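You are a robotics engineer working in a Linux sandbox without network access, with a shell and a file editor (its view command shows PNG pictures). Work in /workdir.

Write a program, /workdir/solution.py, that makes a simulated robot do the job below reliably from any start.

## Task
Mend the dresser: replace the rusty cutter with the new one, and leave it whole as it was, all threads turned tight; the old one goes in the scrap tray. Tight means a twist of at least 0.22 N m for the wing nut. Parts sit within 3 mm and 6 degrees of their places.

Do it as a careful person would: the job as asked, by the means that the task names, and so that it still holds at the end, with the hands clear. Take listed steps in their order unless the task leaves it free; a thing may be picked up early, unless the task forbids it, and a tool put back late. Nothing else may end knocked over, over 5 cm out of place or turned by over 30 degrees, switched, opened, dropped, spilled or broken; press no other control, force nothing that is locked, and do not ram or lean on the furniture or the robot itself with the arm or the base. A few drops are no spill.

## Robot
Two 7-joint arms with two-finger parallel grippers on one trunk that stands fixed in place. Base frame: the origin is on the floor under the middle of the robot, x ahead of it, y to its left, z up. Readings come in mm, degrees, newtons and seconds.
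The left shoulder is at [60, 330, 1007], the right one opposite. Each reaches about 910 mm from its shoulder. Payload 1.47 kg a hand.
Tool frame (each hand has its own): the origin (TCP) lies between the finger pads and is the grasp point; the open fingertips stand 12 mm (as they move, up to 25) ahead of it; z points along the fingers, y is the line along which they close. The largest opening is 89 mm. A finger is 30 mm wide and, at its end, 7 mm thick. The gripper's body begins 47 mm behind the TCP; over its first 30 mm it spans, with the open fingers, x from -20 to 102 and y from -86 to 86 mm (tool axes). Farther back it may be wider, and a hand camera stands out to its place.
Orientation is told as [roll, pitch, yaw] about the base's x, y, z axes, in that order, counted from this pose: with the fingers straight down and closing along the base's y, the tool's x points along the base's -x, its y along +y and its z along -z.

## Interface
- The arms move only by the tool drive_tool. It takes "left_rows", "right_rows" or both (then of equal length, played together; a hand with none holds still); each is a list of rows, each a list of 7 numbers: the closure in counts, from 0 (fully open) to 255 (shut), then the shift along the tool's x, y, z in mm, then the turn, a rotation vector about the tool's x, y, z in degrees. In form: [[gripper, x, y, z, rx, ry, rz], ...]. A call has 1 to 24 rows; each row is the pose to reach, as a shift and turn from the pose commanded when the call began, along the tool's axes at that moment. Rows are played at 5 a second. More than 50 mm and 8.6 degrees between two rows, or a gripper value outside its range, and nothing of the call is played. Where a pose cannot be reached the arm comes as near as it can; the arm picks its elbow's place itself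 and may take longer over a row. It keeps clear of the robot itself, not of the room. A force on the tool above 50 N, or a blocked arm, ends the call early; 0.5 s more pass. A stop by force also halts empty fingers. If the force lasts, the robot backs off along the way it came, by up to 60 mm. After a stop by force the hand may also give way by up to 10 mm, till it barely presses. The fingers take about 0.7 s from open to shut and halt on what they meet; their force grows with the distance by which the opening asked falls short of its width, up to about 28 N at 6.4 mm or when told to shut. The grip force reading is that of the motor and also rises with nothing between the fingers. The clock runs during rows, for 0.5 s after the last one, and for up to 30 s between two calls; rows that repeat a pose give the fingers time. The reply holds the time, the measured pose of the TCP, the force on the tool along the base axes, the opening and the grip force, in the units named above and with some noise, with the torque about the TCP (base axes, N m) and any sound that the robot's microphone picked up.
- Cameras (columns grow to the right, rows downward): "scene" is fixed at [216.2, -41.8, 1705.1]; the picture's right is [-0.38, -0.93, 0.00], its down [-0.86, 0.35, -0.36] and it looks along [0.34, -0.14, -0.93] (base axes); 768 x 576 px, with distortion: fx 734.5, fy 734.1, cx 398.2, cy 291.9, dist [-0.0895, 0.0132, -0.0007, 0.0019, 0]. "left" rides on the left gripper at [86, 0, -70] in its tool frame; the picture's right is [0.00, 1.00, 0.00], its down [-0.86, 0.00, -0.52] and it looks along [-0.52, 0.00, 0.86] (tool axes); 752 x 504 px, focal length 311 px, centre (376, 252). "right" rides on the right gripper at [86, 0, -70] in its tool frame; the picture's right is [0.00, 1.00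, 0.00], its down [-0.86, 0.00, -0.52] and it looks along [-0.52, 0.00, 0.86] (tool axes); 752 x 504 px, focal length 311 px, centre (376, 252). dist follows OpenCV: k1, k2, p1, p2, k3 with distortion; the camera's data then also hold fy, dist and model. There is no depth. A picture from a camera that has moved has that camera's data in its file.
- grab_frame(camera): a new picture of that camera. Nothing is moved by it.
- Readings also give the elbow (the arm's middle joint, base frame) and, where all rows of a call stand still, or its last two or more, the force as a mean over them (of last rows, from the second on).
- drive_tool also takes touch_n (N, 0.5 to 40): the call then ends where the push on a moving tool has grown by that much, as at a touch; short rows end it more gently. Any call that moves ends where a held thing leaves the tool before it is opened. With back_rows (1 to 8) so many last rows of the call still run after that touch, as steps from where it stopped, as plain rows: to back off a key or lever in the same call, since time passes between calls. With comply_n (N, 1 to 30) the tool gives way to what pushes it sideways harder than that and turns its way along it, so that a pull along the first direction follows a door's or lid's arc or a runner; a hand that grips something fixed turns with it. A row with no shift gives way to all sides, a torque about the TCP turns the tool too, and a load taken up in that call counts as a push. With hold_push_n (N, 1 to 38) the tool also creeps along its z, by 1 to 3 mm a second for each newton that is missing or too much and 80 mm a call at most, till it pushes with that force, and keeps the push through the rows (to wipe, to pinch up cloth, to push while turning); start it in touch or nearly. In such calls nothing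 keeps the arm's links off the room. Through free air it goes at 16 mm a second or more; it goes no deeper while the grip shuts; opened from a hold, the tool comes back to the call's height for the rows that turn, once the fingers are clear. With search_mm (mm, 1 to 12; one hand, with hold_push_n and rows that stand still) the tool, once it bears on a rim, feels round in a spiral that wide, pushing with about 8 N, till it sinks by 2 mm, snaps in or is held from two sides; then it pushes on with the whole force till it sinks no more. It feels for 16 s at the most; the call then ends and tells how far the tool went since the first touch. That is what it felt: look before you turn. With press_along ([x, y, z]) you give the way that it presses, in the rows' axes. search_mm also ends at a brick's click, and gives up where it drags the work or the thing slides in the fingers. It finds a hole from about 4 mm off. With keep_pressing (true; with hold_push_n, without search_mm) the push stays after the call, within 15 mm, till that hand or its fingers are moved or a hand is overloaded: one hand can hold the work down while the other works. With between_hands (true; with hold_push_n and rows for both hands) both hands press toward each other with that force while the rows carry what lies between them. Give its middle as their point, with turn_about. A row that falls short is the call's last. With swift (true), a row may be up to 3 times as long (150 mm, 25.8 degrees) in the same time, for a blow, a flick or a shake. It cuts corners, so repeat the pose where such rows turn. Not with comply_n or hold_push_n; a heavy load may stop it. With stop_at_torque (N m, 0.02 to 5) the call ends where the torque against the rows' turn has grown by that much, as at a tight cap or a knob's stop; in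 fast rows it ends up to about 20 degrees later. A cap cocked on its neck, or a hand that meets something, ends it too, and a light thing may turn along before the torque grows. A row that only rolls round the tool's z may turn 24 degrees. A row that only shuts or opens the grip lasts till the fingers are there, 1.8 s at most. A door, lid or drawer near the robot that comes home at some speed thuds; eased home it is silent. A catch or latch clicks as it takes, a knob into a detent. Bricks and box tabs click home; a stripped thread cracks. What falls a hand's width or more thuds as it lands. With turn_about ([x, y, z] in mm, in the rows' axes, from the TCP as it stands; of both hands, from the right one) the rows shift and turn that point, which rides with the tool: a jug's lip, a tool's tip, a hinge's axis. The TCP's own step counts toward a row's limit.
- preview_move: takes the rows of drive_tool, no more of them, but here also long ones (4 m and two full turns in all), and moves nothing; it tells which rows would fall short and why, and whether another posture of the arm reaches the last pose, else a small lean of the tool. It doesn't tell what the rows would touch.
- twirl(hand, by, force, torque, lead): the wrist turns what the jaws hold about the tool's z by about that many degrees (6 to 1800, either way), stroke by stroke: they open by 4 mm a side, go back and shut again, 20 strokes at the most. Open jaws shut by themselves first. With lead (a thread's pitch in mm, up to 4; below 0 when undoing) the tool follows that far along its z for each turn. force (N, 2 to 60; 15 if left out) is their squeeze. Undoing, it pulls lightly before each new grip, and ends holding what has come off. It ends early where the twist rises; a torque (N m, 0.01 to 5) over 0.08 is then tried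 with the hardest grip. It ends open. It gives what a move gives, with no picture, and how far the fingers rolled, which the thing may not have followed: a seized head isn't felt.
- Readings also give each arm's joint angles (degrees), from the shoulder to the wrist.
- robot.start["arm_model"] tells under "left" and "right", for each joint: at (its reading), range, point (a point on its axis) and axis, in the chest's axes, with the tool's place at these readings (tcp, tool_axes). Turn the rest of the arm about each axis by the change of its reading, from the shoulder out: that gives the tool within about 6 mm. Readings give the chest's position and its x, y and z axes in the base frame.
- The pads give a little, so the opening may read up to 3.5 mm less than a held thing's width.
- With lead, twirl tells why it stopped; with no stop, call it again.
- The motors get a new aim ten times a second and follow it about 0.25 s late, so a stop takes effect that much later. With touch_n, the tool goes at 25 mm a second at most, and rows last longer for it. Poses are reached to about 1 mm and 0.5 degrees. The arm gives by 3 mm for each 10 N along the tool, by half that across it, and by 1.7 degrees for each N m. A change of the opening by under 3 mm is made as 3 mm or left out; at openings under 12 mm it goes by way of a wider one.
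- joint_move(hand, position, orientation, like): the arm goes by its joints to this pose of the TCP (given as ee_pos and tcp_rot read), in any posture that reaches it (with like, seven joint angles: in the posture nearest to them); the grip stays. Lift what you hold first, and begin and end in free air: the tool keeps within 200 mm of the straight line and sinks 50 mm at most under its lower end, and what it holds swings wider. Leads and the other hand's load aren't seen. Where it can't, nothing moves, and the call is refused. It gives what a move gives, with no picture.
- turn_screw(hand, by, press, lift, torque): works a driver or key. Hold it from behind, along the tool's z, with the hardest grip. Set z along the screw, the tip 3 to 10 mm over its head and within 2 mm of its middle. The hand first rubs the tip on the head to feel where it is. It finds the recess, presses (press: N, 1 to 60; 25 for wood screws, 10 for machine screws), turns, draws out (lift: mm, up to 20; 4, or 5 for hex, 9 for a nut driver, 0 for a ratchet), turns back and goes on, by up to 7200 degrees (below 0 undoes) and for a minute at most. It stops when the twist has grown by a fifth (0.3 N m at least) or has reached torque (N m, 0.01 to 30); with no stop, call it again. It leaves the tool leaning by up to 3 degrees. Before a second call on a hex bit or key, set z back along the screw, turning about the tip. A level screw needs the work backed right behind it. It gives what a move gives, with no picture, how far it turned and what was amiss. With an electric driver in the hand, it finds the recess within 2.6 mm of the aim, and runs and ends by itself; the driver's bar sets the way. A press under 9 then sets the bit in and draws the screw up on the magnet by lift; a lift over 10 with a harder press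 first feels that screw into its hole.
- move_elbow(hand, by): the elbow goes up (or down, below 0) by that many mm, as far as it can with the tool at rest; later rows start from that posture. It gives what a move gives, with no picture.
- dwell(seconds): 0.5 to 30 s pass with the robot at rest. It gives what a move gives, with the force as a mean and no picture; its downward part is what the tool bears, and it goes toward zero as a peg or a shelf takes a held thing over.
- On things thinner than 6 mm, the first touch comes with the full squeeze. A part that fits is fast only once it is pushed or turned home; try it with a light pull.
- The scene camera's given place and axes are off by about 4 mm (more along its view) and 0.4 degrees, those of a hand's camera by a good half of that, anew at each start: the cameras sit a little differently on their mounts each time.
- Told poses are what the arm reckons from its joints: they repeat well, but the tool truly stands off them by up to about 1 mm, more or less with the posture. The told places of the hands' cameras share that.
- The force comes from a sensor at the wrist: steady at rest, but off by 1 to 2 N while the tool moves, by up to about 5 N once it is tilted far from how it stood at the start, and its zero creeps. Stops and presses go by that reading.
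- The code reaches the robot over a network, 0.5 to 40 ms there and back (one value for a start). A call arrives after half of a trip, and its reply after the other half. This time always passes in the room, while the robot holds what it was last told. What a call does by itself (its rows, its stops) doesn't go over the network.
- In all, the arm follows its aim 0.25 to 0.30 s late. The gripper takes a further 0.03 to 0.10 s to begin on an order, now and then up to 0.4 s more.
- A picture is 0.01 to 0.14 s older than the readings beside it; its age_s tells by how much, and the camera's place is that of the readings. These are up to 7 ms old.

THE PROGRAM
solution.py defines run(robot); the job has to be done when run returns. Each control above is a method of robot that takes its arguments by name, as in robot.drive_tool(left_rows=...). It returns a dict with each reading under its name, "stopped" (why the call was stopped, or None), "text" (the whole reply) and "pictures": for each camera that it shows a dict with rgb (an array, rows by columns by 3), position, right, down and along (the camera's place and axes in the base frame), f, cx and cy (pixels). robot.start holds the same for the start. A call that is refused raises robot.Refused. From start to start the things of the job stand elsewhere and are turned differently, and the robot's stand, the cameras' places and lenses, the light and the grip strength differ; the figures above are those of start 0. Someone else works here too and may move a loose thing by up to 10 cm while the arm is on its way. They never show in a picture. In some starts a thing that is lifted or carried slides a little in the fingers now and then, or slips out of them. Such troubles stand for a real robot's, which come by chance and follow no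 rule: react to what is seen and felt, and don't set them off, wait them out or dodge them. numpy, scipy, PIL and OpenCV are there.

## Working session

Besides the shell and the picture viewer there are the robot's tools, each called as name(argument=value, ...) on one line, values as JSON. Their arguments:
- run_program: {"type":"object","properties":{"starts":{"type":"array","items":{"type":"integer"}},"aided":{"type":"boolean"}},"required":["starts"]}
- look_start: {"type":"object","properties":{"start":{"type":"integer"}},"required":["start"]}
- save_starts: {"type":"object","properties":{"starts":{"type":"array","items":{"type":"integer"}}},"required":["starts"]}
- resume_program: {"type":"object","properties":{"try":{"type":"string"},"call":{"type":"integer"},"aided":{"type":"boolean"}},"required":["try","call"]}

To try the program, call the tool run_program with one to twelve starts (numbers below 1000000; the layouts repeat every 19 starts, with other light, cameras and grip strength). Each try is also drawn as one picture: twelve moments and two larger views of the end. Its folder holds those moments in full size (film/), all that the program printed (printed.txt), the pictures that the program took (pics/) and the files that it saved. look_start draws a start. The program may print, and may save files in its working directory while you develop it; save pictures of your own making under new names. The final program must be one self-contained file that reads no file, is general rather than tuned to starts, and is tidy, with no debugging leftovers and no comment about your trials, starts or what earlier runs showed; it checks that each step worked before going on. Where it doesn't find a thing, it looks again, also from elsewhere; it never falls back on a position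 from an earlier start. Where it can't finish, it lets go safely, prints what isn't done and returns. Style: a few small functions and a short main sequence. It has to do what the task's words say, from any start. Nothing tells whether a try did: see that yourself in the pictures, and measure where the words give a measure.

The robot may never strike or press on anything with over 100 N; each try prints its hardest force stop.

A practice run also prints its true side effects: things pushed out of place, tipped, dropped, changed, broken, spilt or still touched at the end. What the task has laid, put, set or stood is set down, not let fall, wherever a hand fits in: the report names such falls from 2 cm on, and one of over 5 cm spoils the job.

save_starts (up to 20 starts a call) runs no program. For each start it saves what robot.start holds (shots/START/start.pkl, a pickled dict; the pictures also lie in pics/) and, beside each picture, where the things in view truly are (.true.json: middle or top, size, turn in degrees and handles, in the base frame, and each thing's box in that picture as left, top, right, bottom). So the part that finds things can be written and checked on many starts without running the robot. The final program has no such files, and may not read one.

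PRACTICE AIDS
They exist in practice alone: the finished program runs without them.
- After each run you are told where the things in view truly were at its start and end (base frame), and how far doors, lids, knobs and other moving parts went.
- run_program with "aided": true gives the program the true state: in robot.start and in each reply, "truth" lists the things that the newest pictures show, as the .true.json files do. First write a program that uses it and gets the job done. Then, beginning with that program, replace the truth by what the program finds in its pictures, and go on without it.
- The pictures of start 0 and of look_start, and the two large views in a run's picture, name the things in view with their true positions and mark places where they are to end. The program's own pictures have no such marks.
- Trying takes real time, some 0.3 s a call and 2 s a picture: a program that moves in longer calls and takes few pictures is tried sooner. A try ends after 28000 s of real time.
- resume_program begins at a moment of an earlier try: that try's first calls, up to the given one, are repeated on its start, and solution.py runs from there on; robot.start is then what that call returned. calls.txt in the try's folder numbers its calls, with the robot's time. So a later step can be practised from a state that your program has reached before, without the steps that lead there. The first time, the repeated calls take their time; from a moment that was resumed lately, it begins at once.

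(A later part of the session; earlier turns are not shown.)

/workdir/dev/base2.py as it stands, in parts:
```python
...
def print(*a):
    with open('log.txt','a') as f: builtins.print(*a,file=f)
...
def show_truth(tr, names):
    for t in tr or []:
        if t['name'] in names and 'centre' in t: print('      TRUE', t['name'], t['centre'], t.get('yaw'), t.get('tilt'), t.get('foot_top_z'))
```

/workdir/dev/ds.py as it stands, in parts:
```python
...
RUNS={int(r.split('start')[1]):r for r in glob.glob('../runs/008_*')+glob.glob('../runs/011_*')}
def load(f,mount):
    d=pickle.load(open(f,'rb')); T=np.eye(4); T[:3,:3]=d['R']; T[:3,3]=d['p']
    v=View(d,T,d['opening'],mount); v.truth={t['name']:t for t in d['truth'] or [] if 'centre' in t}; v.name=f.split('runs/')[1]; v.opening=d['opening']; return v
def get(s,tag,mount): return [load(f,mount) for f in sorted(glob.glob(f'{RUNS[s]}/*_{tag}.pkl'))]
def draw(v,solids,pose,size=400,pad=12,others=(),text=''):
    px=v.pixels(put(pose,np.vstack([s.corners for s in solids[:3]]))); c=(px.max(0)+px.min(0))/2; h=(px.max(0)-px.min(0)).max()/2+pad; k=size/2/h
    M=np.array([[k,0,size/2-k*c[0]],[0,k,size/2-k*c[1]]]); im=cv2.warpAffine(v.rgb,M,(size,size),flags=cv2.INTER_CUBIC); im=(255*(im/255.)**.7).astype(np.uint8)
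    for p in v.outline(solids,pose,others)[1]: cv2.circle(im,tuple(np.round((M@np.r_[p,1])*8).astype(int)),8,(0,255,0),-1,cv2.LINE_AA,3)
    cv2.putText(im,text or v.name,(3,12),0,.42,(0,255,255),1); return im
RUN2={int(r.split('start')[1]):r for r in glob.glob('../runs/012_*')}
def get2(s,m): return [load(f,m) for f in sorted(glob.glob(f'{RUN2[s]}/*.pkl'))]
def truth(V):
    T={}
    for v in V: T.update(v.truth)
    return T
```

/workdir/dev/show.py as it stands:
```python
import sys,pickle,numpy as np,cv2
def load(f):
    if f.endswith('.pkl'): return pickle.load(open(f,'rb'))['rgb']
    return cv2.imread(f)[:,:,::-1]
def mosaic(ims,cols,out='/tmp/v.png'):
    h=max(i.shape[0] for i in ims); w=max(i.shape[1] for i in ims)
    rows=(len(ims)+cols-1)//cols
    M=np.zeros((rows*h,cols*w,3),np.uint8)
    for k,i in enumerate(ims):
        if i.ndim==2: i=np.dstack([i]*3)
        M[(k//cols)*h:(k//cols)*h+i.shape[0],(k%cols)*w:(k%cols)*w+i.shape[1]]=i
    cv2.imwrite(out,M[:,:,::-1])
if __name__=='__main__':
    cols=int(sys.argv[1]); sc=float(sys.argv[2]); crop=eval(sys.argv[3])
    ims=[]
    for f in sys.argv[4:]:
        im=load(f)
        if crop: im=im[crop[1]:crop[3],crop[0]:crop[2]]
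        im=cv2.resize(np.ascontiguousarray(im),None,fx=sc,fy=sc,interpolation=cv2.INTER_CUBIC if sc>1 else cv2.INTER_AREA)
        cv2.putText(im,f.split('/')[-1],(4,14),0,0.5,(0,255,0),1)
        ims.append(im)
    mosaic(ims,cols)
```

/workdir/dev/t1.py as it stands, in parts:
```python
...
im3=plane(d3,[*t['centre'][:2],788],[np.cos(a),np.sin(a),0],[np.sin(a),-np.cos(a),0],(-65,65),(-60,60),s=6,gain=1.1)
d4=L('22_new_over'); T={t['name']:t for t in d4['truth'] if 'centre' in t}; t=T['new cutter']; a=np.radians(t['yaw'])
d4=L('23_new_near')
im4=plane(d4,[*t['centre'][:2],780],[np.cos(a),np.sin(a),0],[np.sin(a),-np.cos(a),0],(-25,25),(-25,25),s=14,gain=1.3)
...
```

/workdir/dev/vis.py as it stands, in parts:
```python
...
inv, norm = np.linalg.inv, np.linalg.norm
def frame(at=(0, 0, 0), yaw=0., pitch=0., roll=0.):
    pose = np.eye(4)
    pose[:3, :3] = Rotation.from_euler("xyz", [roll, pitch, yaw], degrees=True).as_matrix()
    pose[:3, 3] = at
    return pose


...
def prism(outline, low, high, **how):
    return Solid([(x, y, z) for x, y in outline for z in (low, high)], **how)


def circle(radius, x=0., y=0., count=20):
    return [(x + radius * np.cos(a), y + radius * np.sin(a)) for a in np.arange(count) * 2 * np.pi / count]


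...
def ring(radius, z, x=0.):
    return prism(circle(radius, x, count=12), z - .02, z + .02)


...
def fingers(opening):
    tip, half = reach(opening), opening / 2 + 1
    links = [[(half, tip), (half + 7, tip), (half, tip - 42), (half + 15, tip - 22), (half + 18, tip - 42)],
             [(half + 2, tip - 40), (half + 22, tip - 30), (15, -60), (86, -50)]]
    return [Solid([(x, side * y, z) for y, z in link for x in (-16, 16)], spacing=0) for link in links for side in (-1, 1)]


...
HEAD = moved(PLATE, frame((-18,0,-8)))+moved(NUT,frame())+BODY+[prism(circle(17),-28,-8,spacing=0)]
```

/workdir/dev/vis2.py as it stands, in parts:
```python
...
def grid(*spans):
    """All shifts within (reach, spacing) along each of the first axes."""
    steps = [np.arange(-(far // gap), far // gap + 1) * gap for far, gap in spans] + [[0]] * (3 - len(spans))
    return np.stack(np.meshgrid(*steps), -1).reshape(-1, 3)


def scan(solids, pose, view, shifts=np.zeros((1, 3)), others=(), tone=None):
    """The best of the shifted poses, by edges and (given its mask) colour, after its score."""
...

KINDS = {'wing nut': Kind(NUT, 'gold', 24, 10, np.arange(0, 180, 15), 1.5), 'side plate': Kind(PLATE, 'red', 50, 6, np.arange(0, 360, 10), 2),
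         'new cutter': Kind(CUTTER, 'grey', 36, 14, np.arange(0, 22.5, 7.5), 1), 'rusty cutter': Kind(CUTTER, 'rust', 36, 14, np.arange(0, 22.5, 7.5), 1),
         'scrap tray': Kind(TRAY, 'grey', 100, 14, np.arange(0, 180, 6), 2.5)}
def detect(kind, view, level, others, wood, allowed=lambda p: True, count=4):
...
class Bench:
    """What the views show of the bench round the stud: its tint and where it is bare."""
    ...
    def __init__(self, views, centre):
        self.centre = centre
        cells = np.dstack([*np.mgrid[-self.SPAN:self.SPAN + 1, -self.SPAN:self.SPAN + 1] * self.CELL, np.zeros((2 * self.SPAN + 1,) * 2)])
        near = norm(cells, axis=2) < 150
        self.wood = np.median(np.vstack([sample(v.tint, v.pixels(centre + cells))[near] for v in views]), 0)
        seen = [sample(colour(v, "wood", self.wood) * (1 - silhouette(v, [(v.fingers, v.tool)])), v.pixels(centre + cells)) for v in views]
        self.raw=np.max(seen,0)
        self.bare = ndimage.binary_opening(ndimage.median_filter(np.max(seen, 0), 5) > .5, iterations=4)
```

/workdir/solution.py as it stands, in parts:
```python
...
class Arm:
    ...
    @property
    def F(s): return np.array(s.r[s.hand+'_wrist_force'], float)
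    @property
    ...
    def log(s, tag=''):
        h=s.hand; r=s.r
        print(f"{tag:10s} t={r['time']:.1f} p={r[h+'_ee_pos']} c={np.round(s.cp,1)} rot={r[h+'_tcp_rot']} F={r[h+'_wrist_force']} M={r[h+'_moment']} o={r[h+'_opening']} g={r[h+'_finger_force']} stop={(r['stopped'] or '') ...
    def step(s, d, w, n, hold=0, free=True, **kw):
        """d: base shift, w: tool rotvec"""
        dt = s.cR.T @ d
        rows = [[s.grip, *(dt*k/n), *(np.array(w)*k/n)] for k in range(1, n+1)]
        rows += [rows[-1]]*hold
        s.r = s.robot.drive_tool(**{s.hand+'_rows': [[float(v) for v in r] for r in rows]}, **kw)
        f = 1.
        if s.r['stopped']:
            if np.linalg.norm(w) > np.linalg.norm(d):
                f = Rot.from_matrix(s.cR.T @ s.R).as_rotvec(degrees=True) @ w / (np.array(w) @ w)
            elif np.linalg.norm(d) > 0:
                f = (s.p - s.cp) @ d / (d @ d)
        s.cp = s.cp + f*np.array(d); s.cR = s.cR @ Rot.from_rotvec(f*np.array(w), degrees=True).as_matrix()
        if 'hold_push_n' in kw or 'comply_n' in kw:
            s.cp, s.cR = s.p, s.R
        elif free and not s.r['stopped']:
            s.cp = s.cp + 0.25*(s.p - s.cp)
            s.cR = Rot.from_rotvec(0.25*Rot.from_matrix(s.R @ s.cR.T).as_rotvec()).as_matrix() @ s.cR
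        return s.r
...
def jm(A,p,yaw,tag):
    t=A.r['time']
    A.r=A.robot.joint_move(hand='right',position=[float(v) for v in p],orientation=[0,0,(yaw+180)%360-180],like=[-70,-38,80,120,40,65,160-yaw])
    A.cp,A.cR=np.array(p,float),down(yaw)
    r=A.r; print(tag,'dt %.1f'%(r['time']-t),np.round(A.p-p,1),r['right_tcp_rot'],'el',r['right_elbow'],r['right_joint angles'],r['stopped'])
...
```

View /tmp/v.png

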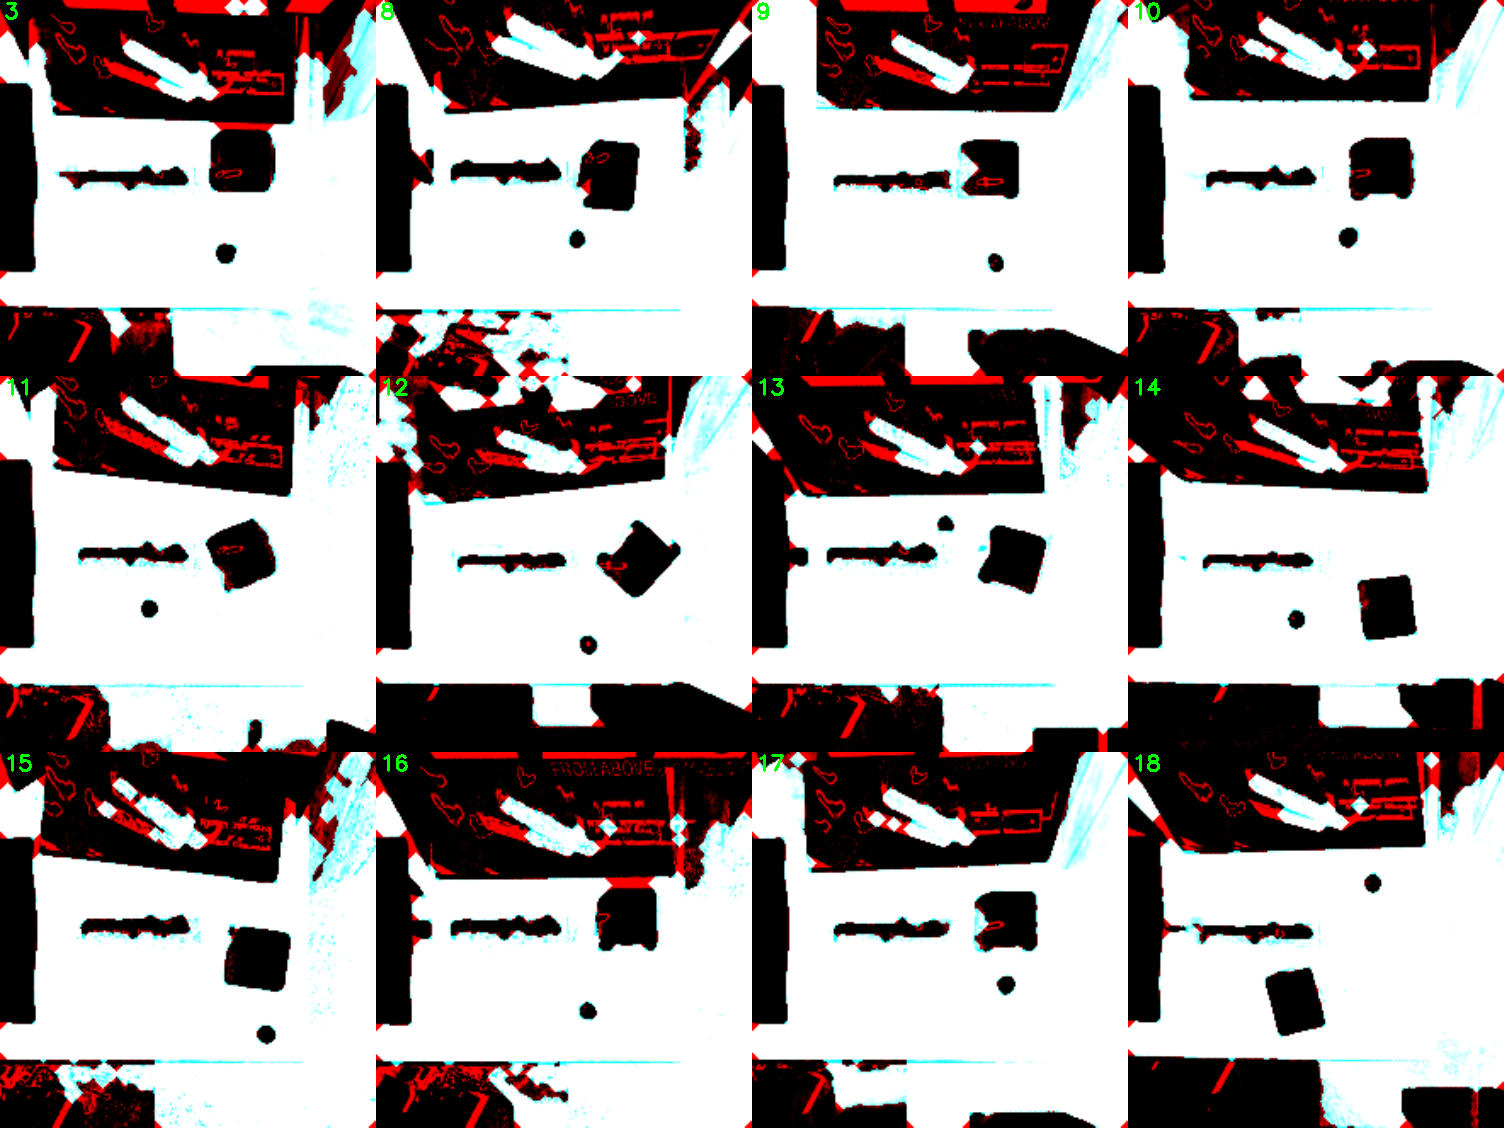

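```bash
cd /workdir/dev; python3 - <<'E'
s=open('vis2.py').read()
a=s.index('        self.raw=')
s=s[:a]+'''        patches, _ = ndimage.label(ndimage.binary_opening(ndimage.median_filter(np.max(seen, 0), 5) > .5, iterations=2))
        bare = patches == np.bincount(patches[near & (patches > 0)]).argmax()
        bulky = ndimage.grey_opening(~bare, size=(45, 45), mode="constant")
        self.bare, self.open = (self.CELL * (ndimage.distance_transform_edt(m) - ndimage.distance_transform_edt(~m)) for m in (bare, ~bulky))

    def room(self, chart, points):
        cells = (np.asarray(points)[..., :2] - self.centre[:2]) / self.CELL + self.SPAN
        return ndimage.map_coordinates(chart, np.moveaxis(np.atleast_2d(cells), -1, 0), order=1, cval=-99)
'''
open('vis2.py','w').write(s)
E
cat > t10.py <<'E'
from ds import *
import sys
cal=pickle.load(open('cal2.pkl','rb')); ims=[]
for s in sorted(RUN2):
    m,P=cal[s]; V=get2(s,m); T=truth(V)
    B=Bench(V[:3],P[:3,3]-[0,0,72])
    for name in ('new cutter','scrap tray'):
        line=f'{s} {name:11s}'; t=time.time()
        for v in V[:5]:
            F=detect(KINDS[name],v,760,[(HEAD,P)],B.wood,lambda p:B.room(B.open,p)[0]>5)
            c=np.array(T[name]['centre'][:2]); good=[f for f in F if np.linalg.norm(f[1][:2,3]-c)<5]; bad=[f for f in F if np.linalg.norm(f[1][:2,3]-c)>=5]
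            line+=' | '+(f'{good[0][0]:.2f} e{np.linalg.norm(good[0][1][:2,3]-c):.1f}' if good else '  --     ')+(f' x{bad[0][0]:5.2f}@{np.linalg.norm(bad[0][1][:2,3]-c):3.0f}' if bad else '           ')
        print(line,round(time.time()-t,1))
E
python3 t10.py
```

```text
3 new cutter  | 0.30 e1.7 x 0.09@134 | 0.38 e1.1 x 0.02@147 | 0.30 e3.1 x 0.13@151 | 0.37 e1.5 x 0.11@186 | 0.46 e2.2 x 0.13@153 5.4
3 scrap tray  | 0.70 e1.3 x 0.34@302 | 0.83 e1.0 x 0.64@  9 | 0.67 e2.8 x 0.21@418 | 0.73 e1.2 x 0.36@328 | 0.66 e1.8 x 0.49@  7 11.4
8 new cutter  | 0.36 e1.4 x 0.10@168 | 0.31 e2.0 x 0.08@170 | 0.35 e1.5 x 0.09@125 | 0.27 e2.2 x 0.07@154 | 0.55 e2.0 x 0.09@147 6.9
8 scrap tray  | 0.73 e2.8 x 0.47@  8 | 0.82 e2.8 x 0.59@  8 | 0.65 e2.5 x 0.38@ 13 | 0.78 e2.2 x 0.42@  9 | 0.65 e1.6 x-0.03@264 10.1
9 new cutter  | 0.35 e1.1 x 0.11@137 | 0.41 e0.8 x 0.04@380 | 0.23 e0.7 x 0.11@183 | 0.36 e1.2 x 0.09@128 |   --      x 0.11@136 5.9
9 scrap tray  | 0.76 e1.6 x 0.39@289 | 0.73 e2.1 x 0.49@  8 | 0.61 e1.3 x 0.21@389 | 0.76 e1.9 x 0.40@  9 | 0.64 e2.7 x-0.02@283 11.3
10 new cutter  | 0.29 e0.8 x 0.13@ 83 | 0.35 e2.1 x 0.06@184 | 0.33 e1.3 x 0.06@143 | 0.41 e2.2 x 0.08@ 81 | 0.48 e1.1 x 0.12@137 5.7
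10 scrap tray  | 0.77 e1.5 x 0.35@288 | 0.78 e3.8 x 0.57@ 11 | 0.68 e0.6 x 0.22@422 | 0.76 e2.4 x 0.33@357 | 0.70 e1.6 x 0.04@294 10.6
11 new cutter  | 0.35 e2.0 x 0.10@163 | 0.35 e2.2 x 0.06@228 | 0.33 e0.8 x 0.08@146 | 0.43 e2.0 x 0.07@229 | 0.53 e1.4 x 0.11@224 5.3
11 scrap tray  | 0.73 e4.6 x 0.64@  6 | 0.77 e2.3 x 0.52@  9 | 0.67 e1.7 x 0.10@403 | 0.78 e2.0 x 0.10@307 | 0.73 e0.9 x-0.03@288 10.4
12 new cutter  | 0.35 e0.6 x 0.01@335 | 0.33 e0.5 x 0.06@172 | 0.26 e0.7 x 0.09@126 | 0.39 e0.4 x 0.07@224 | 0.44 e0.7 x 0.08@127 5.6
12 scrap tray  | 0.85 e0.4 x 0.30@436 | 0.87 e1.9 x 0.22@251 | 0.67 e3.5 x 0.21@386 | 0.74 e1.7 x 0.52@  7 | 0.64 e1.0 x-0.01@271 13.1
13 new cutter  |   --      x 0.09@171 | 0.35 e0.9 x 0.05@175 | 0.34 e1.0 x 0.11@186 | 0.43 e0.8 x 0.10@105 | 0.44 e1.2 x 0.08@ 93 5.7
13 scrap tray  | 0.70 e1.4 x 0.56@  8 | 0.78 e1.0 x 0.54@  9 | 0.72 e1.8 x 0.49@  9 | 0.73 e1.1 x 0.43@  8 | 0.69 e0.3 x 0.40@  7 10.2
14 new cutter  | 0.37 e0.1 x 0.12@203 | 0.38 e0.4 x 0.07@199 | 0.27 e1.4 x 0.08@128 | 0.30 e1.1 x 0.11@127 | 0.55 e1.1 x 0.11@200 5.3
14 scrap tray  | 0.78 e2.2 x 0.55@  8 | 0.82 e3.3 x 0.69@  8 | 0.80 e2.2 x 0.69@  9 | 0.82 e1.7 x 0.16@251 | 0.60 e0.9 x 0.47@  7 10.3
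15 new cutter  | 0.35 e0.8 x 0.05@ 85 | 0.29 e1.9 x 0.07@161 | 0.22 e1.7 x 0.10@100 | 0.28 e1.0 x 0.09@111 |   --      x 0.15@122 5.2
15 scrap tray  | 0.78 e1.6 x 0.60@  9 | 0.85 e1.8 x 0.54@  6 | 0.65 e2.1 x 0.44@  7 | 0.83 e0.7 x 0.53@  8 | 0.83 e1.1 x 0.42@  7 9.2
16 new cutter  | 0.37 e0.8 x 0.09@122 | 0.35 e0.8 x 0.10@118 | 0.33 e1.2 x 0.12@182 | 0.33 e1.1 x 0.10@183 | 0.44 e1.3 x 0.12@174 5.4
16 scrap tray  | 0.76 e1.5 x 0.22@303 | 0.73 e2.8 x 0.52@  8 | 0.67 e3.4 x 0.26@388 | 0.76 e0.7 x 0.19@362 | 0.69 e0.7 x-0.06@290 10.6
17 new cutter  | 0.28 e1.9 x 0.04@ 83 | 0.32 e2.5 x 0.06@152 | 0.17 e2.3 x 0.10@362 | 0.32 e2.0 x 0.08@ 80 | 0.41 e2.2 x 0.12@ 94 5.3
17 scrap tray  | 0.72 e4.8 x 0.37@422 | 0.77 e2.3 x 0.37@362 | 0.57 e3.2 x 0.24@421 | 0.74 e1.4 x 0.25@349 | 0.63 e2.3 x-0.00@300 9.2
18 new cutter  | 0.33 e0.9 x 0.07@295 | 0.36 e2.3 x 0.10@200 | 0.33 e4.3 x 0.06@244 | 0.38 e3.6 x 0.06@425 | 0.45 e3.6 x 0.11@255 5.2
18 scrap tray  | 0.71 e2.2 x 0.49@  6 | 0.85 e3.7 x 0.34@142 |   --      x 0.77@  6 | 0.79 e2.9 x 0.56@  9 |   --      x 0.61@  5 10.2
```

```bash
cd /workdir/dev; grep -n -B3 -A6 "grip new" ../runs/011_start13/log.txt | cut -c1-260 | head -30; grep -n "touch" ../runs/011_start13/calls.txt | cut -c1-200 | sed -n 1,12p; cat > t11.py <<'E'
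from ds import *
cal=pickle.load(open('cal.pkl','rb')); ims=[]
MOD={'nut':(NUT,'wing nut',27),'plate':(PLATE,'side plate',26.3),'new':(CUTTER,'new cutter',28)}
for k,(M,name,h) in MOD.items():
  for s in sorted(RUNS):
    m,P=cal[s]
    for v in get(s,f'{k}_aim',m)[:1]:
        t=v.truth[name]; c=np.r_[t['centre'][:2],t['foot_top_z'][0]]
        base=v.tool@frame((0,0,h),0,180)
        tries=[scan(M,base@frame(yaw=a,pitch=0),v,grid((6,1),(0,1))@v.tool[:3,:3].T) for a in ((0,7.5,15) if k=='new' else (0,180) if k=='plate' else (-20,-10,0,10,20))]
        F=[fit(M,p,v,[2,.3,1.5,.5,3,6],axes=v.tool) for _,p in sorted(tries,key=lambda r:-r[0])[:2]]
        q,Q=max((scan(M,p,v) for p in F),key=lambda r:r[0])
        rel=inv(base)@Q; e=Rotation.from_matrix(rel[:3,:3]).as_euler('zyx',degrees=True)
        print(k,s,'q %.2f'%q,'rel',rel[:3,3],e,' true',put(inv(base),c),t['tilt'],t['yaw'])
        if s in(1,5,13,8): ims.append(draw(v,M,Q))
mosaic(ims,4)
E
python3 t11.py
```

```text
16-   held old True rel [ 0.6 -0.1 17. ] yaw -90.0 tool -90.0 tilt 0 [610.0, -148.0, 865.0] o 37.6 27.1
17-   held old True rel [ 0.9  0.5 17.2] yaw -106.0 tool -106.4 tilt 0 [613.0, -276.0, 805.0] o 37.6 28.4
18-set old    t=173.2 p=[612.2, -276.1, 791.5] c=[ 612.  -276.1  791.5] rot=[0.0, 0.2, -106.3] F=[0.3, 0.2, 0.4] M=[-0.04, 0.0, 0.0] o=37.6 g=27.7 stop=stopped in row 10 (right hand): the force on the tool change
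19:grip new   t=191.6 p=[673.7, -160.2, 814.2] c=[ 674.  -160.1  814.1] rot=[-0.1, -0.2, 40.2] F=[0.0, 0.3, -0.2] M=[-0.04, 0.01, 0.0] o=0.0 g=22.9 stop=
20-   held new False rel [-0.2  0.  44.2] yaw -146.0 tool 40.2 tilt 0 [674.0, -160.0, 770.0] o 0.0 22.9
21-LOST       t=191.6 p=[673.7, -160.2, 814.2] c=[ 674.  -160.1  814.1] rot=[-0.1, -0.2, 40.2] F=[0.0, 0.3, -0.2] M=[-0.04, 0.01, 0.0] o=0.0 g=22.9 stop=
22:grip new   t=202.8 p=[673.7, -159.6, 787.7] c=[ 674. -160.  788.] rot=[0.3, 0.1, 40.1] F=[0.1, 0.6, 0.0] M=[-0.04, 0.03, -0.01] o=37.2 g=27.7 stop=
23-   held new True rel [-0.  -0.6 17.7] yaw -146.0 tool 40.1 tilt 0 [674.0, -160.0, 770.0] o 37.2 27.7
24-   held new True rel [ 0.  -0.  17.8] yaw -146.0 tool 40.1 tilt 0 [674.0, -160.0, 867.0] o 37.2 27.6
25-   held new True rel [ 0.  -0.1 17. ] yaw 84.0 tool -89.9 tilt 1 [610.0, -149.0, 868.0] o 37.2 27.6
26-fit new    t=213.9 p=[610.3, -147.8, 831.6] c=[ 610.2 -148.1  829. ] rot=[-0.1, 0.2, -89.9] F=[-2.4, 0.4, 3.6] M=[-0.05, 0.03, 0.0] o=37.2 g=28.1 stop=
27-     {'name': 'new cutter', 'centre': [610.0, -148.0, 814.0], 'size': [38.0, 38.0, 20.0], 'yaw': 84.0, 'tilt': 1, 'foot_top_z': [804.0, 824.0]}
28-grip plate t=229.1 p=[520.2, -47.9, 786.1] c=[520.  -48.  786.2] rot=[0.0, 0.0, -89.9] F=[0.4, 0.3, -0.1] M=[-0.04, 0.02, 0.0] o=30.0 g=27.6 stop=
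nut 0 q 0.67 rel [-2.35  0.4  -0.77] [ 7.13  0.1  -0.32]  true [-0.9   0.05 -1.6 ] 0 -83.0
nut 1 q 0.67 rel [-0.58  0.55  0.38] [0.07 0.95 0.03]  true [-0.56 -1.2   0.4 ] 1 90.0
nut 2 q 0.61 rel [ 0.7  -0.54  0.57] [ 1.07 -0.52  0.43]  true [0.05 0.49 1.4 ] 0 91.0
nut 3 q 0.68 rel [-0.86  0.48  0.36] [-0.46 -0.21 -0.08]  true [-0.65 -0.31  0.2 ] 1 90.0
nut 5 q 0.53 rel [ 1.5  -0.94 -0.21] [-0.69  0.87  0.07]  true [ 0.75 -0.15  0.3 ] 0 90.0
nut 7 q 0.62 rel [ 2.16 -0.13 -0.21] [0.12 0.15 0.16]  true [ 0.11 -0.85 -0.5 ] 1 90.0
nut 8 q 0.62 rel [ 0.72 -0.73 -0.04] [-0.46 -0.25  0.29]  true [0.15 1.35 0.1 ] 0 -90.0
nut 12 q 0.63 rel [1.09 0.63 0.11] [ 0.23 -0.2  -0.15]  true [-0.1 -0.4  0.4] 0 90.0
nut 13 q 0.64 rel [-0.08 -0.55 -0.18] [0.89 0.87 0.12]  true [-0.15  0.15  0.3 ] 0 90.0
plate 0 q 0.85 rel [-0.98  0.77 -0.82] [-0.03 -1.41  0.07]  true [ 0.15  0.3  -2.5 ] 2 -90.0
plate 1 q 0.87 rel [0.18 0.76 0.37] [ 0.49  0.83 -0.23]  true [ 0.81 -1.2  -0.2 ] 0 -90.0
plate 2 q 0.82 rel [-1.47 -0.54  0.23] [0.2  0.78 0.13]  true [-0.25  0.1   0.1 ] 0 -90.0
plate 3 q 0.85 rel [-0.96  0.52 -0.44] [0.01 0.72 0.14]  true [-0.11 -0.15  0.1 ] 0 -90.0
plate 5 q 0.85 rel [ 0.96 -0.87 -1.53] [ 0.36 -1.52  0.09]  true [ 1.15  0.2  -3.  ] 3 -90.0
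plate 7 q 0.81 rel [ 1.01 -0.12  0.55] [0.5  0.94 0.21]  true [ 0.02 -1.25 -0.4 ] 0 -91.0
plate 8 q 0.88 rel [ 0.3  -0.88  0.45] [0.25 0.48 0.16]  true [1.25 0.79 0.3 ] 0 -90.0
plate 11 q 0.79 rel [-0.55 -1.05  0.58] [ 0.02  0.1  -0.06]  true [ 1.    0.05 -0.8 ] 0 -90.0
plate 12 q 0.82 rel [0.06 0.63 0.1 ] [ 0.07  0.82 -0.1 ]  true [-0.11  0.45 -0.2 ] 0 -90.0
plate 13 q 0.83 rel [-1.2  -0.67  0.3 ] [0.31 0.64 0.05]  true [-0.9  0.4  0.4] 0 -90.0
new 0 q 0.53 rel [-3.04  0.73  0.19] [16.61 -0.36  0.09]  true [ 0.05 -0.2  -0.4 ] 0 118.0
new 1 q 0.56 rel [-0.08  0.43  0.95] [-4.99 -1.06  0.18]  true [ 1.3 -0.5 -0.4] 1 95.0
new 2 q 0.53 rel [-2.55 -0.41  1.47] [ 6.61 -0.36  0.42]  true [-0.15  0.7  -0.1 ] 0 -50.0
new 3 q 0.55 rel [-3.09  0.4   1.25] [ 7.92 -0.12  0.09]  true [-0.15 -0.3   0.6 ] 0 41.0
new 5 q 0.55 rel [-1.47 -0.96  1.25] [13.46 -0.28  0.59]  true [-0.95  0.05  0.4 ] 1 25.0
new 6 q 0.57 rel [-0.41  0.67  0.22] [ 1.77 -0.22 -0.03]  true [ 0.25  0.05 -0.6 ] 0 13.0
new 7 q 0.52 rel [ 0.63 -0.1   0.84] [-2.12 -0.59  0.23]  true [-0.05 -0.8   0.3 ] 0 -149.0
new 8 q 0.54 rel [-0.86 -0.58  0.86] [ 5.16 -0.51  0.35]  true [0.85 0.7  0.  ] 0 61.0
new 11 q 0.49 rel [ 2.83 -0.63 -1.97] [ 2.57  0.9  -0.13]  true [ 6.5  0.5 -4.9] 0 172.0
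new 12 q 0.51 rel [-0.74  0.63  0.89] [ 7.5  -0.24  0.14]  true [-0.2  0.1 -0.6] 0 131.0
new 13 q 0.55 rel [-0.94 -0.67  0.8 ] [ 6.   -0.67  0.1 ]  true [ 0.5 -0.3  0.1] 1 84.0
```

View /tmp/v.png

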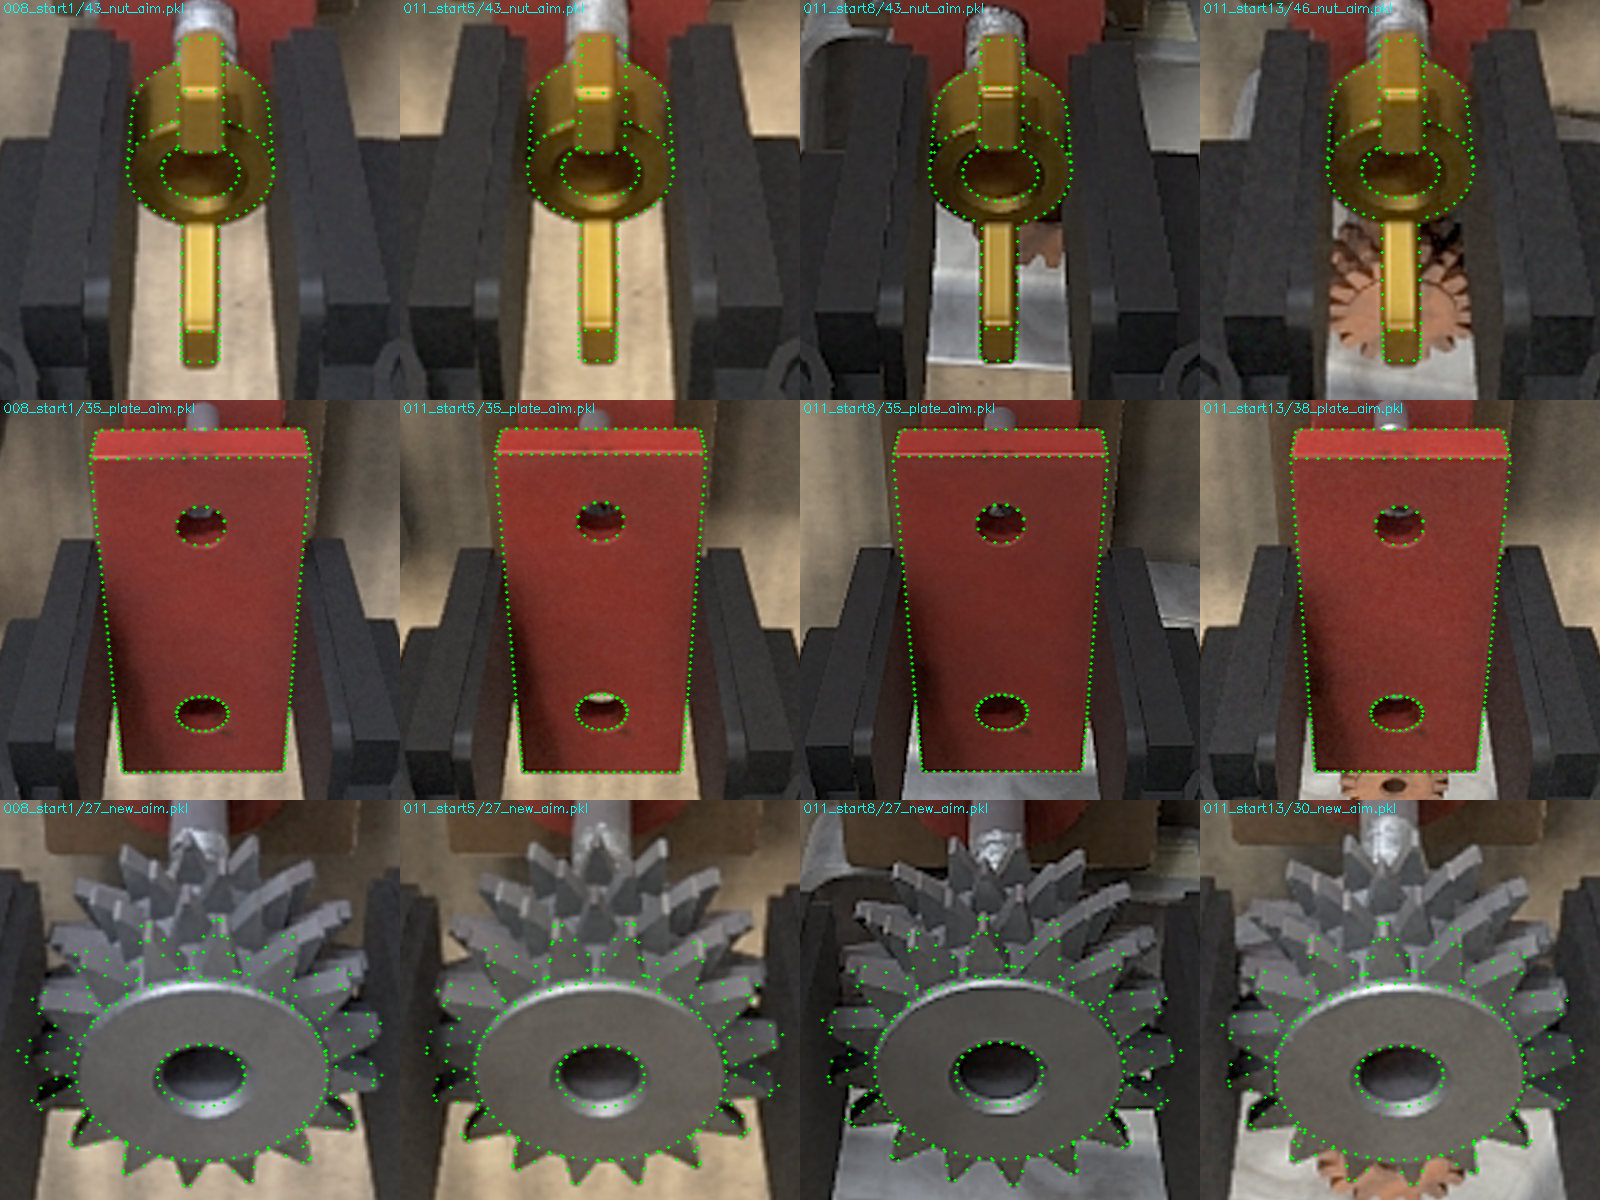

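```bash
cd /workdir/dev; cat > t12.py <<'E'
from ds import *
cal=pickle.load(open('cal.pkl','rb'))
D=[]
for s in sorted(RUNS):
    if s in (4,9,10,11): continue
    m,P=cal[s]; off=P[:3,3]-np.r_[np.round(P[0,3]/50-.2)*50+10,np.round((P[1,3]-2)/50)*50+2,832]
    D.append((off,get(s,'new_aim',m)[0],get(s,'new_near',m)[0],get(s,'new_over',m)[0]))
def model(hub,bore,bz,tz,tip):
    th=lambda a: prism(put(frame(yaw=a), [(13, -2.4, 0), (13, 2.4, 0), (tip, 0, 0)])[:, :2], tz-2.3, tz, spacing=2.5)
    return [prism(circle(hub), 0, 20), prism(circle(17), 1, 16.5, spacing=0), ring(bore, bz) if bz>=20 else ring(bore,20)] + [th(a * 22.5) for a in range(16)]
for par in [(13.3,4.7,20,19.3,19.4),(13.5,4.7,20,19.3,19.4),(13.5,5.3,20,19.3,19.4),(13.5,5.0,20,19.6,19.4),(13.5,4.7,20,19.8,19.6),(13.7,4.7,20,19.6,19.6),(13.5,5,20,19,19.4)]:
    M=model(*par); E=[];Q=[];N=[]
    for off,v,n,o in D:
        t=v.truth['new cutter']; c=np.r_[t['centre'][:2],t['foot_top_z'][0]]+off
        p=fit(M,frame(c,t['yaw']+11.25),v,[2,1,1.5,.5,3,6],axes=v.tool); E.append(np.r_[p[:3,3]-c,np.degrees(p[1,2])]); q=[scan(M,p,v)[0]]; e=[]
        for w in(n,o):
            t=w.truth['new cutter']; c=np.r_[t['centre'][:2],t['foot_top_z'][0]]+off
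            p=fit(M,frame(c,t['yaw']+11.25),w,[5,5,0,0,0,10]); e.append((w.tool[:3,:3].T@(p[:3,3]-c))[0]); q.append(scan(M,p,w)[0])
        Q.append(q);N.append(e)
    print(par,np.mean(E,0),np.std(E,0),np.mean(Q,0),np.mean(N,0))
E
python3 t12.py
```

```text
(13.3, 4.7, 20, 19.3, 19.4) [0.14 1.07 0.71 0.28] [0.32 0.23 0.45 0.31] [0.52 0.53 0.48] [0.38 0.36]
(13.5, 4.7, 20, 19.3, 19.4) [0.15 0.62 0.31 0.46] [0.32 0.29 0.41 0.24] [0.51 0.56 0.5 ] [0.4  0.38]
(13.5, 5.3, 20, 19.3, 19.4) [ 0.13  0.5   0.23 -0.37] [0.32 0.25 0.46 0.59] [0.46 0.51 0.47] [0.18 0.26]
(13.5, 5.0, 20, 19.6, 19.4) [ 0.14  0.61  0.06 -0.18] [0.32 0.25 0.48 0.66] [0.47 0.52 0.49] [0.42 0.39]
(13.5, 4.7, 20, 19.8, 19.6) [ 0.14  0.52 -0.25 -0.13] [0.33 0.27 0.48 0.35] [0.51 0.55 0.49] [0.58 0.48]
(13.7, 4.7, 20, 19.6, 19.6) [ 0.16  0.07 -0.48  0.09] [0.33 0.31 0.48 0.24] [0.51 0.55 0.49] [0.48 0.44]
(13.5, 5, 20, 19, 19.4) [0.14 0.49 0.41 0.07] [0.31 0.3  0.38 0.37] [0.47 0.51 0.48] [0.15 0.23]
```

```bash
cd /workdir/dev; cat > main.py <<'E'
"""Mend the dresser: swap its rusty cutter for the new one. Lengths are in mm, angles in degrees.

The right hand does the work. Things are found by laying models of their edges on its camera's pictures.
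"""
from dataclasses import dataclass

import cv2
import numpy as np
from numpy.linalg import inv, norm
from scipy import ndimage
from scipy.optimize import least_squares
from scipy.spatial import ConvexHull
from scipy.spatial.transform import Rotation


class Setback(Exception):
    """A step did not work and may be tried again."""


# ---------------------------------------------------------------- poses and shapes

def frame(at=(0, 0, 0), yaw=0., pitch=0., roll=0.):
    pose = np.eye(4)
    pose[:3, :3] = Rotation.from_euler("xyz", [roll, pitch, yaw], degrees=True).as_matrix()
    pose[:3, 3] = at
    return pose


def motion(six):
    """The pose that a shift and a rotation vector lead to."""
    pose = frame(six[:3])
    pose[:3, :3] = Rotation.from_rotvec(six[3:], degrees=True).as_matrix()
    return pose


def between(start, end):
    """The shift and rotation vector from one pose to another, in the first one's axes."""
    change = inv(start) @ end
    return np.r_[change[:3, 3], Rotation.from_matrix(change[:3, :3]).as_rotvec(degrees=True)]


def put(pose, points):
    return np.asarray(points) @ pose[:3, :3].T + pose[:3, 3]


def yaw_of(pose):
    return np.degrees(np.arctan2(-pose[0, 1], pose[1, 1]))


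def wrap(angle):
    return (angle + 180) % 360 - 180


def raised(pose, by):
    return frame((0, 0, by)) @ pose


def grid(reach, gap):
    steps = np.arange(-(reach // gap), reach // gap + 1) * gap
    return np.array([(x, y, 0) for x in steps for y in steps])


class Shape:
    """Convex bodies, given by their corners. Only the drawn ones have edges to look for."""

    def __init__(self, drawn, plain=(), gap=1.5):
        self.bodies = [np.array(body, float) for body in (*drawn, *plain)]
        hulls = [ConvexHull(body) for body in self.bodies]
        faces = [np.unique(hull.equations.round(6), axis=0) for hull in hulls]
        self.faces, self.firsts = np.vstack(faces), np.cumsum([0] + [len(f) for f in faces[:-1]])
        self.middle = self.bodies[0].mean(0)
        self.inner = np.vstack([.7 * body + .3 * body.mean(0) for body in self.bodies[:3] if np.ptp(body[:, 2]) > 1])
        self.edges = np.array([edge for hull in hulls[:len(drawn)] for edge in self.along(hull, gap)])

    @staticmethod
    def along(hull, gap):
        """Points along the hull's edges, each with its direction and the normals of the faces that meet there."""
        for (face, corner), other in np.ndenumerate(hull.neighbors):
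            sides = hull.equations[[face, other], :3]
            if face < other and sides[0] @ sides[1] < .9999:
                a, b = hull.points[np.delete(hull.simplices[face], corner)]
                count = round(norm(b - a) / gap)
                yield from ([a + (b - a) * (n + .5) / count, (b - a) / norm(b - a), *sides] for n in range(count))

    def hides(self, eye, points):
        slope = (points - eye) @ self.faces[:, :3].T + 1e-9
        cut = -(self.faces @ np.r_[eye, 1] + .15) / slope
        enters = np.maximum.reduceat(np.where(slope < 0, cut, 0), self.firsts, 1)
        leaves = np.minimum.reduceat(np.where(slope > 0, cut, 1), self.firsts, 1)
        return (enters < leaves.clip(max=1)).any(1)

    def distance(self, points):
        return np.maximum.reduceat(points @ self.faces[:, :3].T + self.faces[:, 3], self.firsts, 1).min(1)


def prism(outline, low, high):
    return [(x, y, z) for x, y, *_ in outline for z in (low, high)]


def circle(radius, x=0., y=0., count=20):
    return [(x + radius * np.cos(a), y + radius * np.sin(a)) for a in np.arange(count) * 2 * np.pi / count]


def oblong(back, front, half, corner=0.):
    return [p for x in (back + corner, front - corner) for y in (corner - half, half - corner)
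            for p in (circle(corner, x, y) if corner else [(x, y)])]


def ring(radius, z, x=0.):
    return prism(circle(radius, x, count=12), z - .02, z + .02)


def tip_reach(opening):
    return np.interp(opening, [0, 22, 44, 67, 89], [24.5, 25.3, 23.8, 19.7, 12.3])


def gripper(opening):
    """Fingers, links and camera in the tool frame."""
    tip, half = tip_reach(opening), opening / 2
    links = [[(half, tip), (half + 8, tip), (half, tip - 42), (half + 15, tip - 22), (half + 18, tip - 42)],
             [(half + 2, tip - 40), (half + 22, tip - 30), (15, -60), (86, -50)]]
    return [[(x, side * y, z) for y, z in link for x in (-16, 16)] for link in links for side in (-1, 1)]


@dataclass(eq=False)
class Part:
    name: str
    shape: Shape
    colour: str
    size: float         # across the patch of colour that it shows
    turns: range        # the yaws at which it looks different
    sure: float         # the least score of a true match
    seat: tuple = None  # its place in the dresser's frame
    grips: tuple = ()   # (hand's yaw to it, width, height of the fingertips, whether it can be mounted so)
    walls: Shape = None


DOWN = frame(pitch=180)
CAMERA_BOX = prism(oblong(20, 102, 25), -77, -47)
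WINGS = [[(side * r, y, z) for r, z in ((8, 2), (21, 12), (21, 20), (14, 21), (8, 10)) for y in (-2.2, 2.2)]
         for side in (-1, 1)]
TEETH = [prism(put(frame(yaw=22.5 * n), [(13, -2.4, 0), (13, 2.4, 0), (19.4, 0, 0)]), 17, 19.2) for n in range(16)]
CUTTER = Shape([prism(circle(13.6), 0, 20), ring(4.7, 20), *TEETH], [prism(circle(17), 1, 16.5)], gap=2)
ROUND_GRIPS = [(yaw, 38, 3.5, True) for yaw in range(0, 360, 15)]

NUT = Part("wing nut", Shape([prism(circle(8.5), 0, 10), *WINGS, ring(4.6, 10)]), "gold", 24, range(0, 180, 15), .3,
           (0, 0, 0), [(0, 17, 2, True), (180, 17, 2, True), (90, 42, 6, False), (270, 42, 6, False)])
PLATE = Part("side plate", Shape([prism(oblong(-34, 34, 15), 0, 8), ring(4.6, 8, 18), ring(3.6, 8, -22.5)]), "red", 50,
             range(0, 360, 10), .45, (-18, 0, -8),
             [(0, 30, 1.5, True), (180, 30, 1.5, True), (90, 68, 1.5, False), (270, 68, 1.5, False)])
OLD = Part("rusty cutter", CUTTER, "rust", 36, range(0, 22, 7), .17, (0, 0, -28), ROUND_GRIPS)
NEW = Part("new cutter", CUTTER, "grey", 36, range(0, 22, 7), .17, (0, 0, -28), ROUND_GRIPS)
TRAY = Part("scrap tray", Shape([prism(oblong(-55, 55, 50, 10), 0, 28), prism(oblong(-52.5, 52.5, 47.5, 8), 27.98, 28.02)], gap=3),
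            "grey", 100, range(0, 180, 6), .47,
            walls=Shape([], [put(frame(yaw=yaw), prism(oblong(far - 3, far, 105 - far), 0, 28))
                             for yaw, far in ((0, 55), (90, 50), (180, 55), (270, 50))]))

# The dresser's frame lies on the stud's axis, on top of the side plate; its x points away from the handle.
STAND, STUD_TOP, THREAD_TOP, PITCH, TRAY_FLOOR = 72, 15, 7.5, 1.25, 4
POSTS = [prism(oblong(-52, -29, 15), -28, -8), prism(circle(4, count=12), -28, STUD_TOP), prism(circle(3, -40.5, count=10), -8, 3)]
HANDLE = [prism(oblong(-52, 16, 15, 8), -36, -28), prism(oblong(-200, -52, 13), -36, -12), prism(oblong(-195, 25, 24), -STAND, -36)]
BODY = Shape(POSTS, HANDLE)
WHOLE = Shape([put(frame(part.seat), body) for part in (PLATE, NUT) for body in part.shape.bodies] + POSTS,
              HANDLE + [prism(circle(17), -28, -8)])


# ---------------------------------------------------------------- seeing

def sample(image, pixels):
    pixels = np.asarray(pixels, np.float32)
    values = cv2.remap(image, pixels.reshape(-1, pixels.shape[-2], 2), None, cv2.INTER_LINEAR)
    return values.reshape(pixels.shape[:-1] + image.shape[2:])


def ramp(value, zero, one):
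    return np.clip((value - zero) / (one - zero), 0, 1).astype(np.float32)


def doubled(normals):
    """Directions at twice their angle, so that an edge's two sides count alike."""
    return np.c_[normals[:, 0] ** 2 - normals[:, 1] ** 2, 2 * normals[:, 0] * normals[:, 1]]


class View:
    """A picture from the hand's camera. mount corrects its told place and wood is the bench's tint; all views share them."""

    def __init__(self, picture, tool, opening, mount, wood):
        self.tool, self.mount, self.wood = tool, mount, wood
        self.fingers = (Shape([], gripper(opening)), tool)
        self.told = np.eye(4)
        self.told[:3] = np.array([picture[key] for key in ("right", "down", "along", "position")]).T
        self.lens = np.array([[picture["f"], 0, picture["cx"] - .5],
                              [0, picture.get("fy", picture["f"]), picture["cy"] - .5], [0, 0, 1]])
        rgb = np.asarray(picture["rgb"], np.float32)
        if np.any(picture.get("dist")):
            rgb = cv2.undistort(rgb, self.lens, np.array(picture["dist"], float))
        rgb = cv2.GaussianBlur(rgb, (0, 0), .6)
        self.light, self.tint = rgb.mean(2), np.log((rgb[..., [0, 2]] + 4) / (rgb[..., [1]] + 4))
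        layers = np.dstack([np.log(self.light + 15), cv2.GaussianBlur(self.tint, (0, 0), .6)])
        dx, dy = (cv2.Scharr(layers, -1, *order) / 32 for order in ((1, 0), (0, 1)))
        self.edges = np.dstack([(dx * dx - dy * dy).sum(2), (2 * dx * dy).sum(2)])
        self.lines = self.edges / ((dx * dx + dy * dy).sum(2, keepdims=True) + .04 ** 2)
        self.masks = {}

    @property
    def camera(self):
        return self.told @ motion(self.mount)

    def pixels(self, points):
        rays = put(inv(self.camera), points) @ self.lens.T
        return rays[..., :2] / rays[..., 2:].clip(min=1)

    def on_level(self, pixel, z):
        camera = self.camera
        ray = camera[:3, :3] @ inv(self.lens) @ np.r_[pixel, 1]
        return camera[:3, 3] + ray * (z - camera[2, 3]) / min(ray[2], -1e-3)

    def colour(self, name):
        """How much each pixel looks like that colour, from 0 to 1."""
        key = name, *self.wood
        if key not in self.masks:
            red, blue = np.moveaxis(self.tint - self.wood, 2, 0)
            warm = red + .6 * blue
            limits = {"red": [(red, .3, .5), (blue, -.45, -.3)],
                      "gold": [(blue, -.25, -.45), (red, .6, .45)],
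                      "rust": [(warm, .06, .16), (red, .75, .55), (blue, -.45, -.3)],
                      "grey": [(blue - red, .08, .22)],
                      "wood": [(blue - red, .2, .14), (warm, .12, .08), (blue, -.4, -.3)]}[name]
            self.masks[key] = np.prod([ramp(*limit) for limit in limits + [(self.light, 8, 20)]], 0)
        return self.masks[key]

    def shows(self, points, others):
        """Which points lie in the picture and behind neither the fingers nor the other (shape, pose) pairs."""
        pixels, eye = self.pixels(points), self.camera[:3, 3]
        shown = np.all((pixels > 4) & (pixels < np.array(self.light.shape[::-1]) - 8), 1)
        for shape, pose in [self.fingers, *others]:
            shown[shown] = ~shape.hides(put(inv(pose), eye), put(inv(pose), points[shown]))
        return shown

    def outline(self, shape, pose, others):
        """Points on a thing's visible edges, with their pixels and their normals in the picture."""
        front = (shape.edges[:, 2:] * (put(inv(pose), self.camera[:3, 3]) - shape.edges[:, :1])).sum(2) > 0
        sharp = (shape.edges[:, 2] * shape.edges[:, 3]).sum(1) < .5
        edges = shape.edges[(front[:, 0] != front[:, 1]) | (front[:, 0] & sharp)]
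        edges = edges[self.shows(put(pose, edges[:, 0]), [(shape, pose), *others])]
        points = put(pose, edges[:, 0])
        pixels = self.pixels(points)
        along = self.pixels(put(pose, edges[:, 0] + .1 * edges[:, 1])) - pixels
        return points, pixels, along[:, ::-1] * [1, -1] / (norm(along, axis=1, keepdims=True) + 1e-9)

    def uncovered(self, others=()):
        """The mask of pixels in which neither the fingers nor the other things stand."""
        mask = np.ones(self.light.shape, np.uint8)
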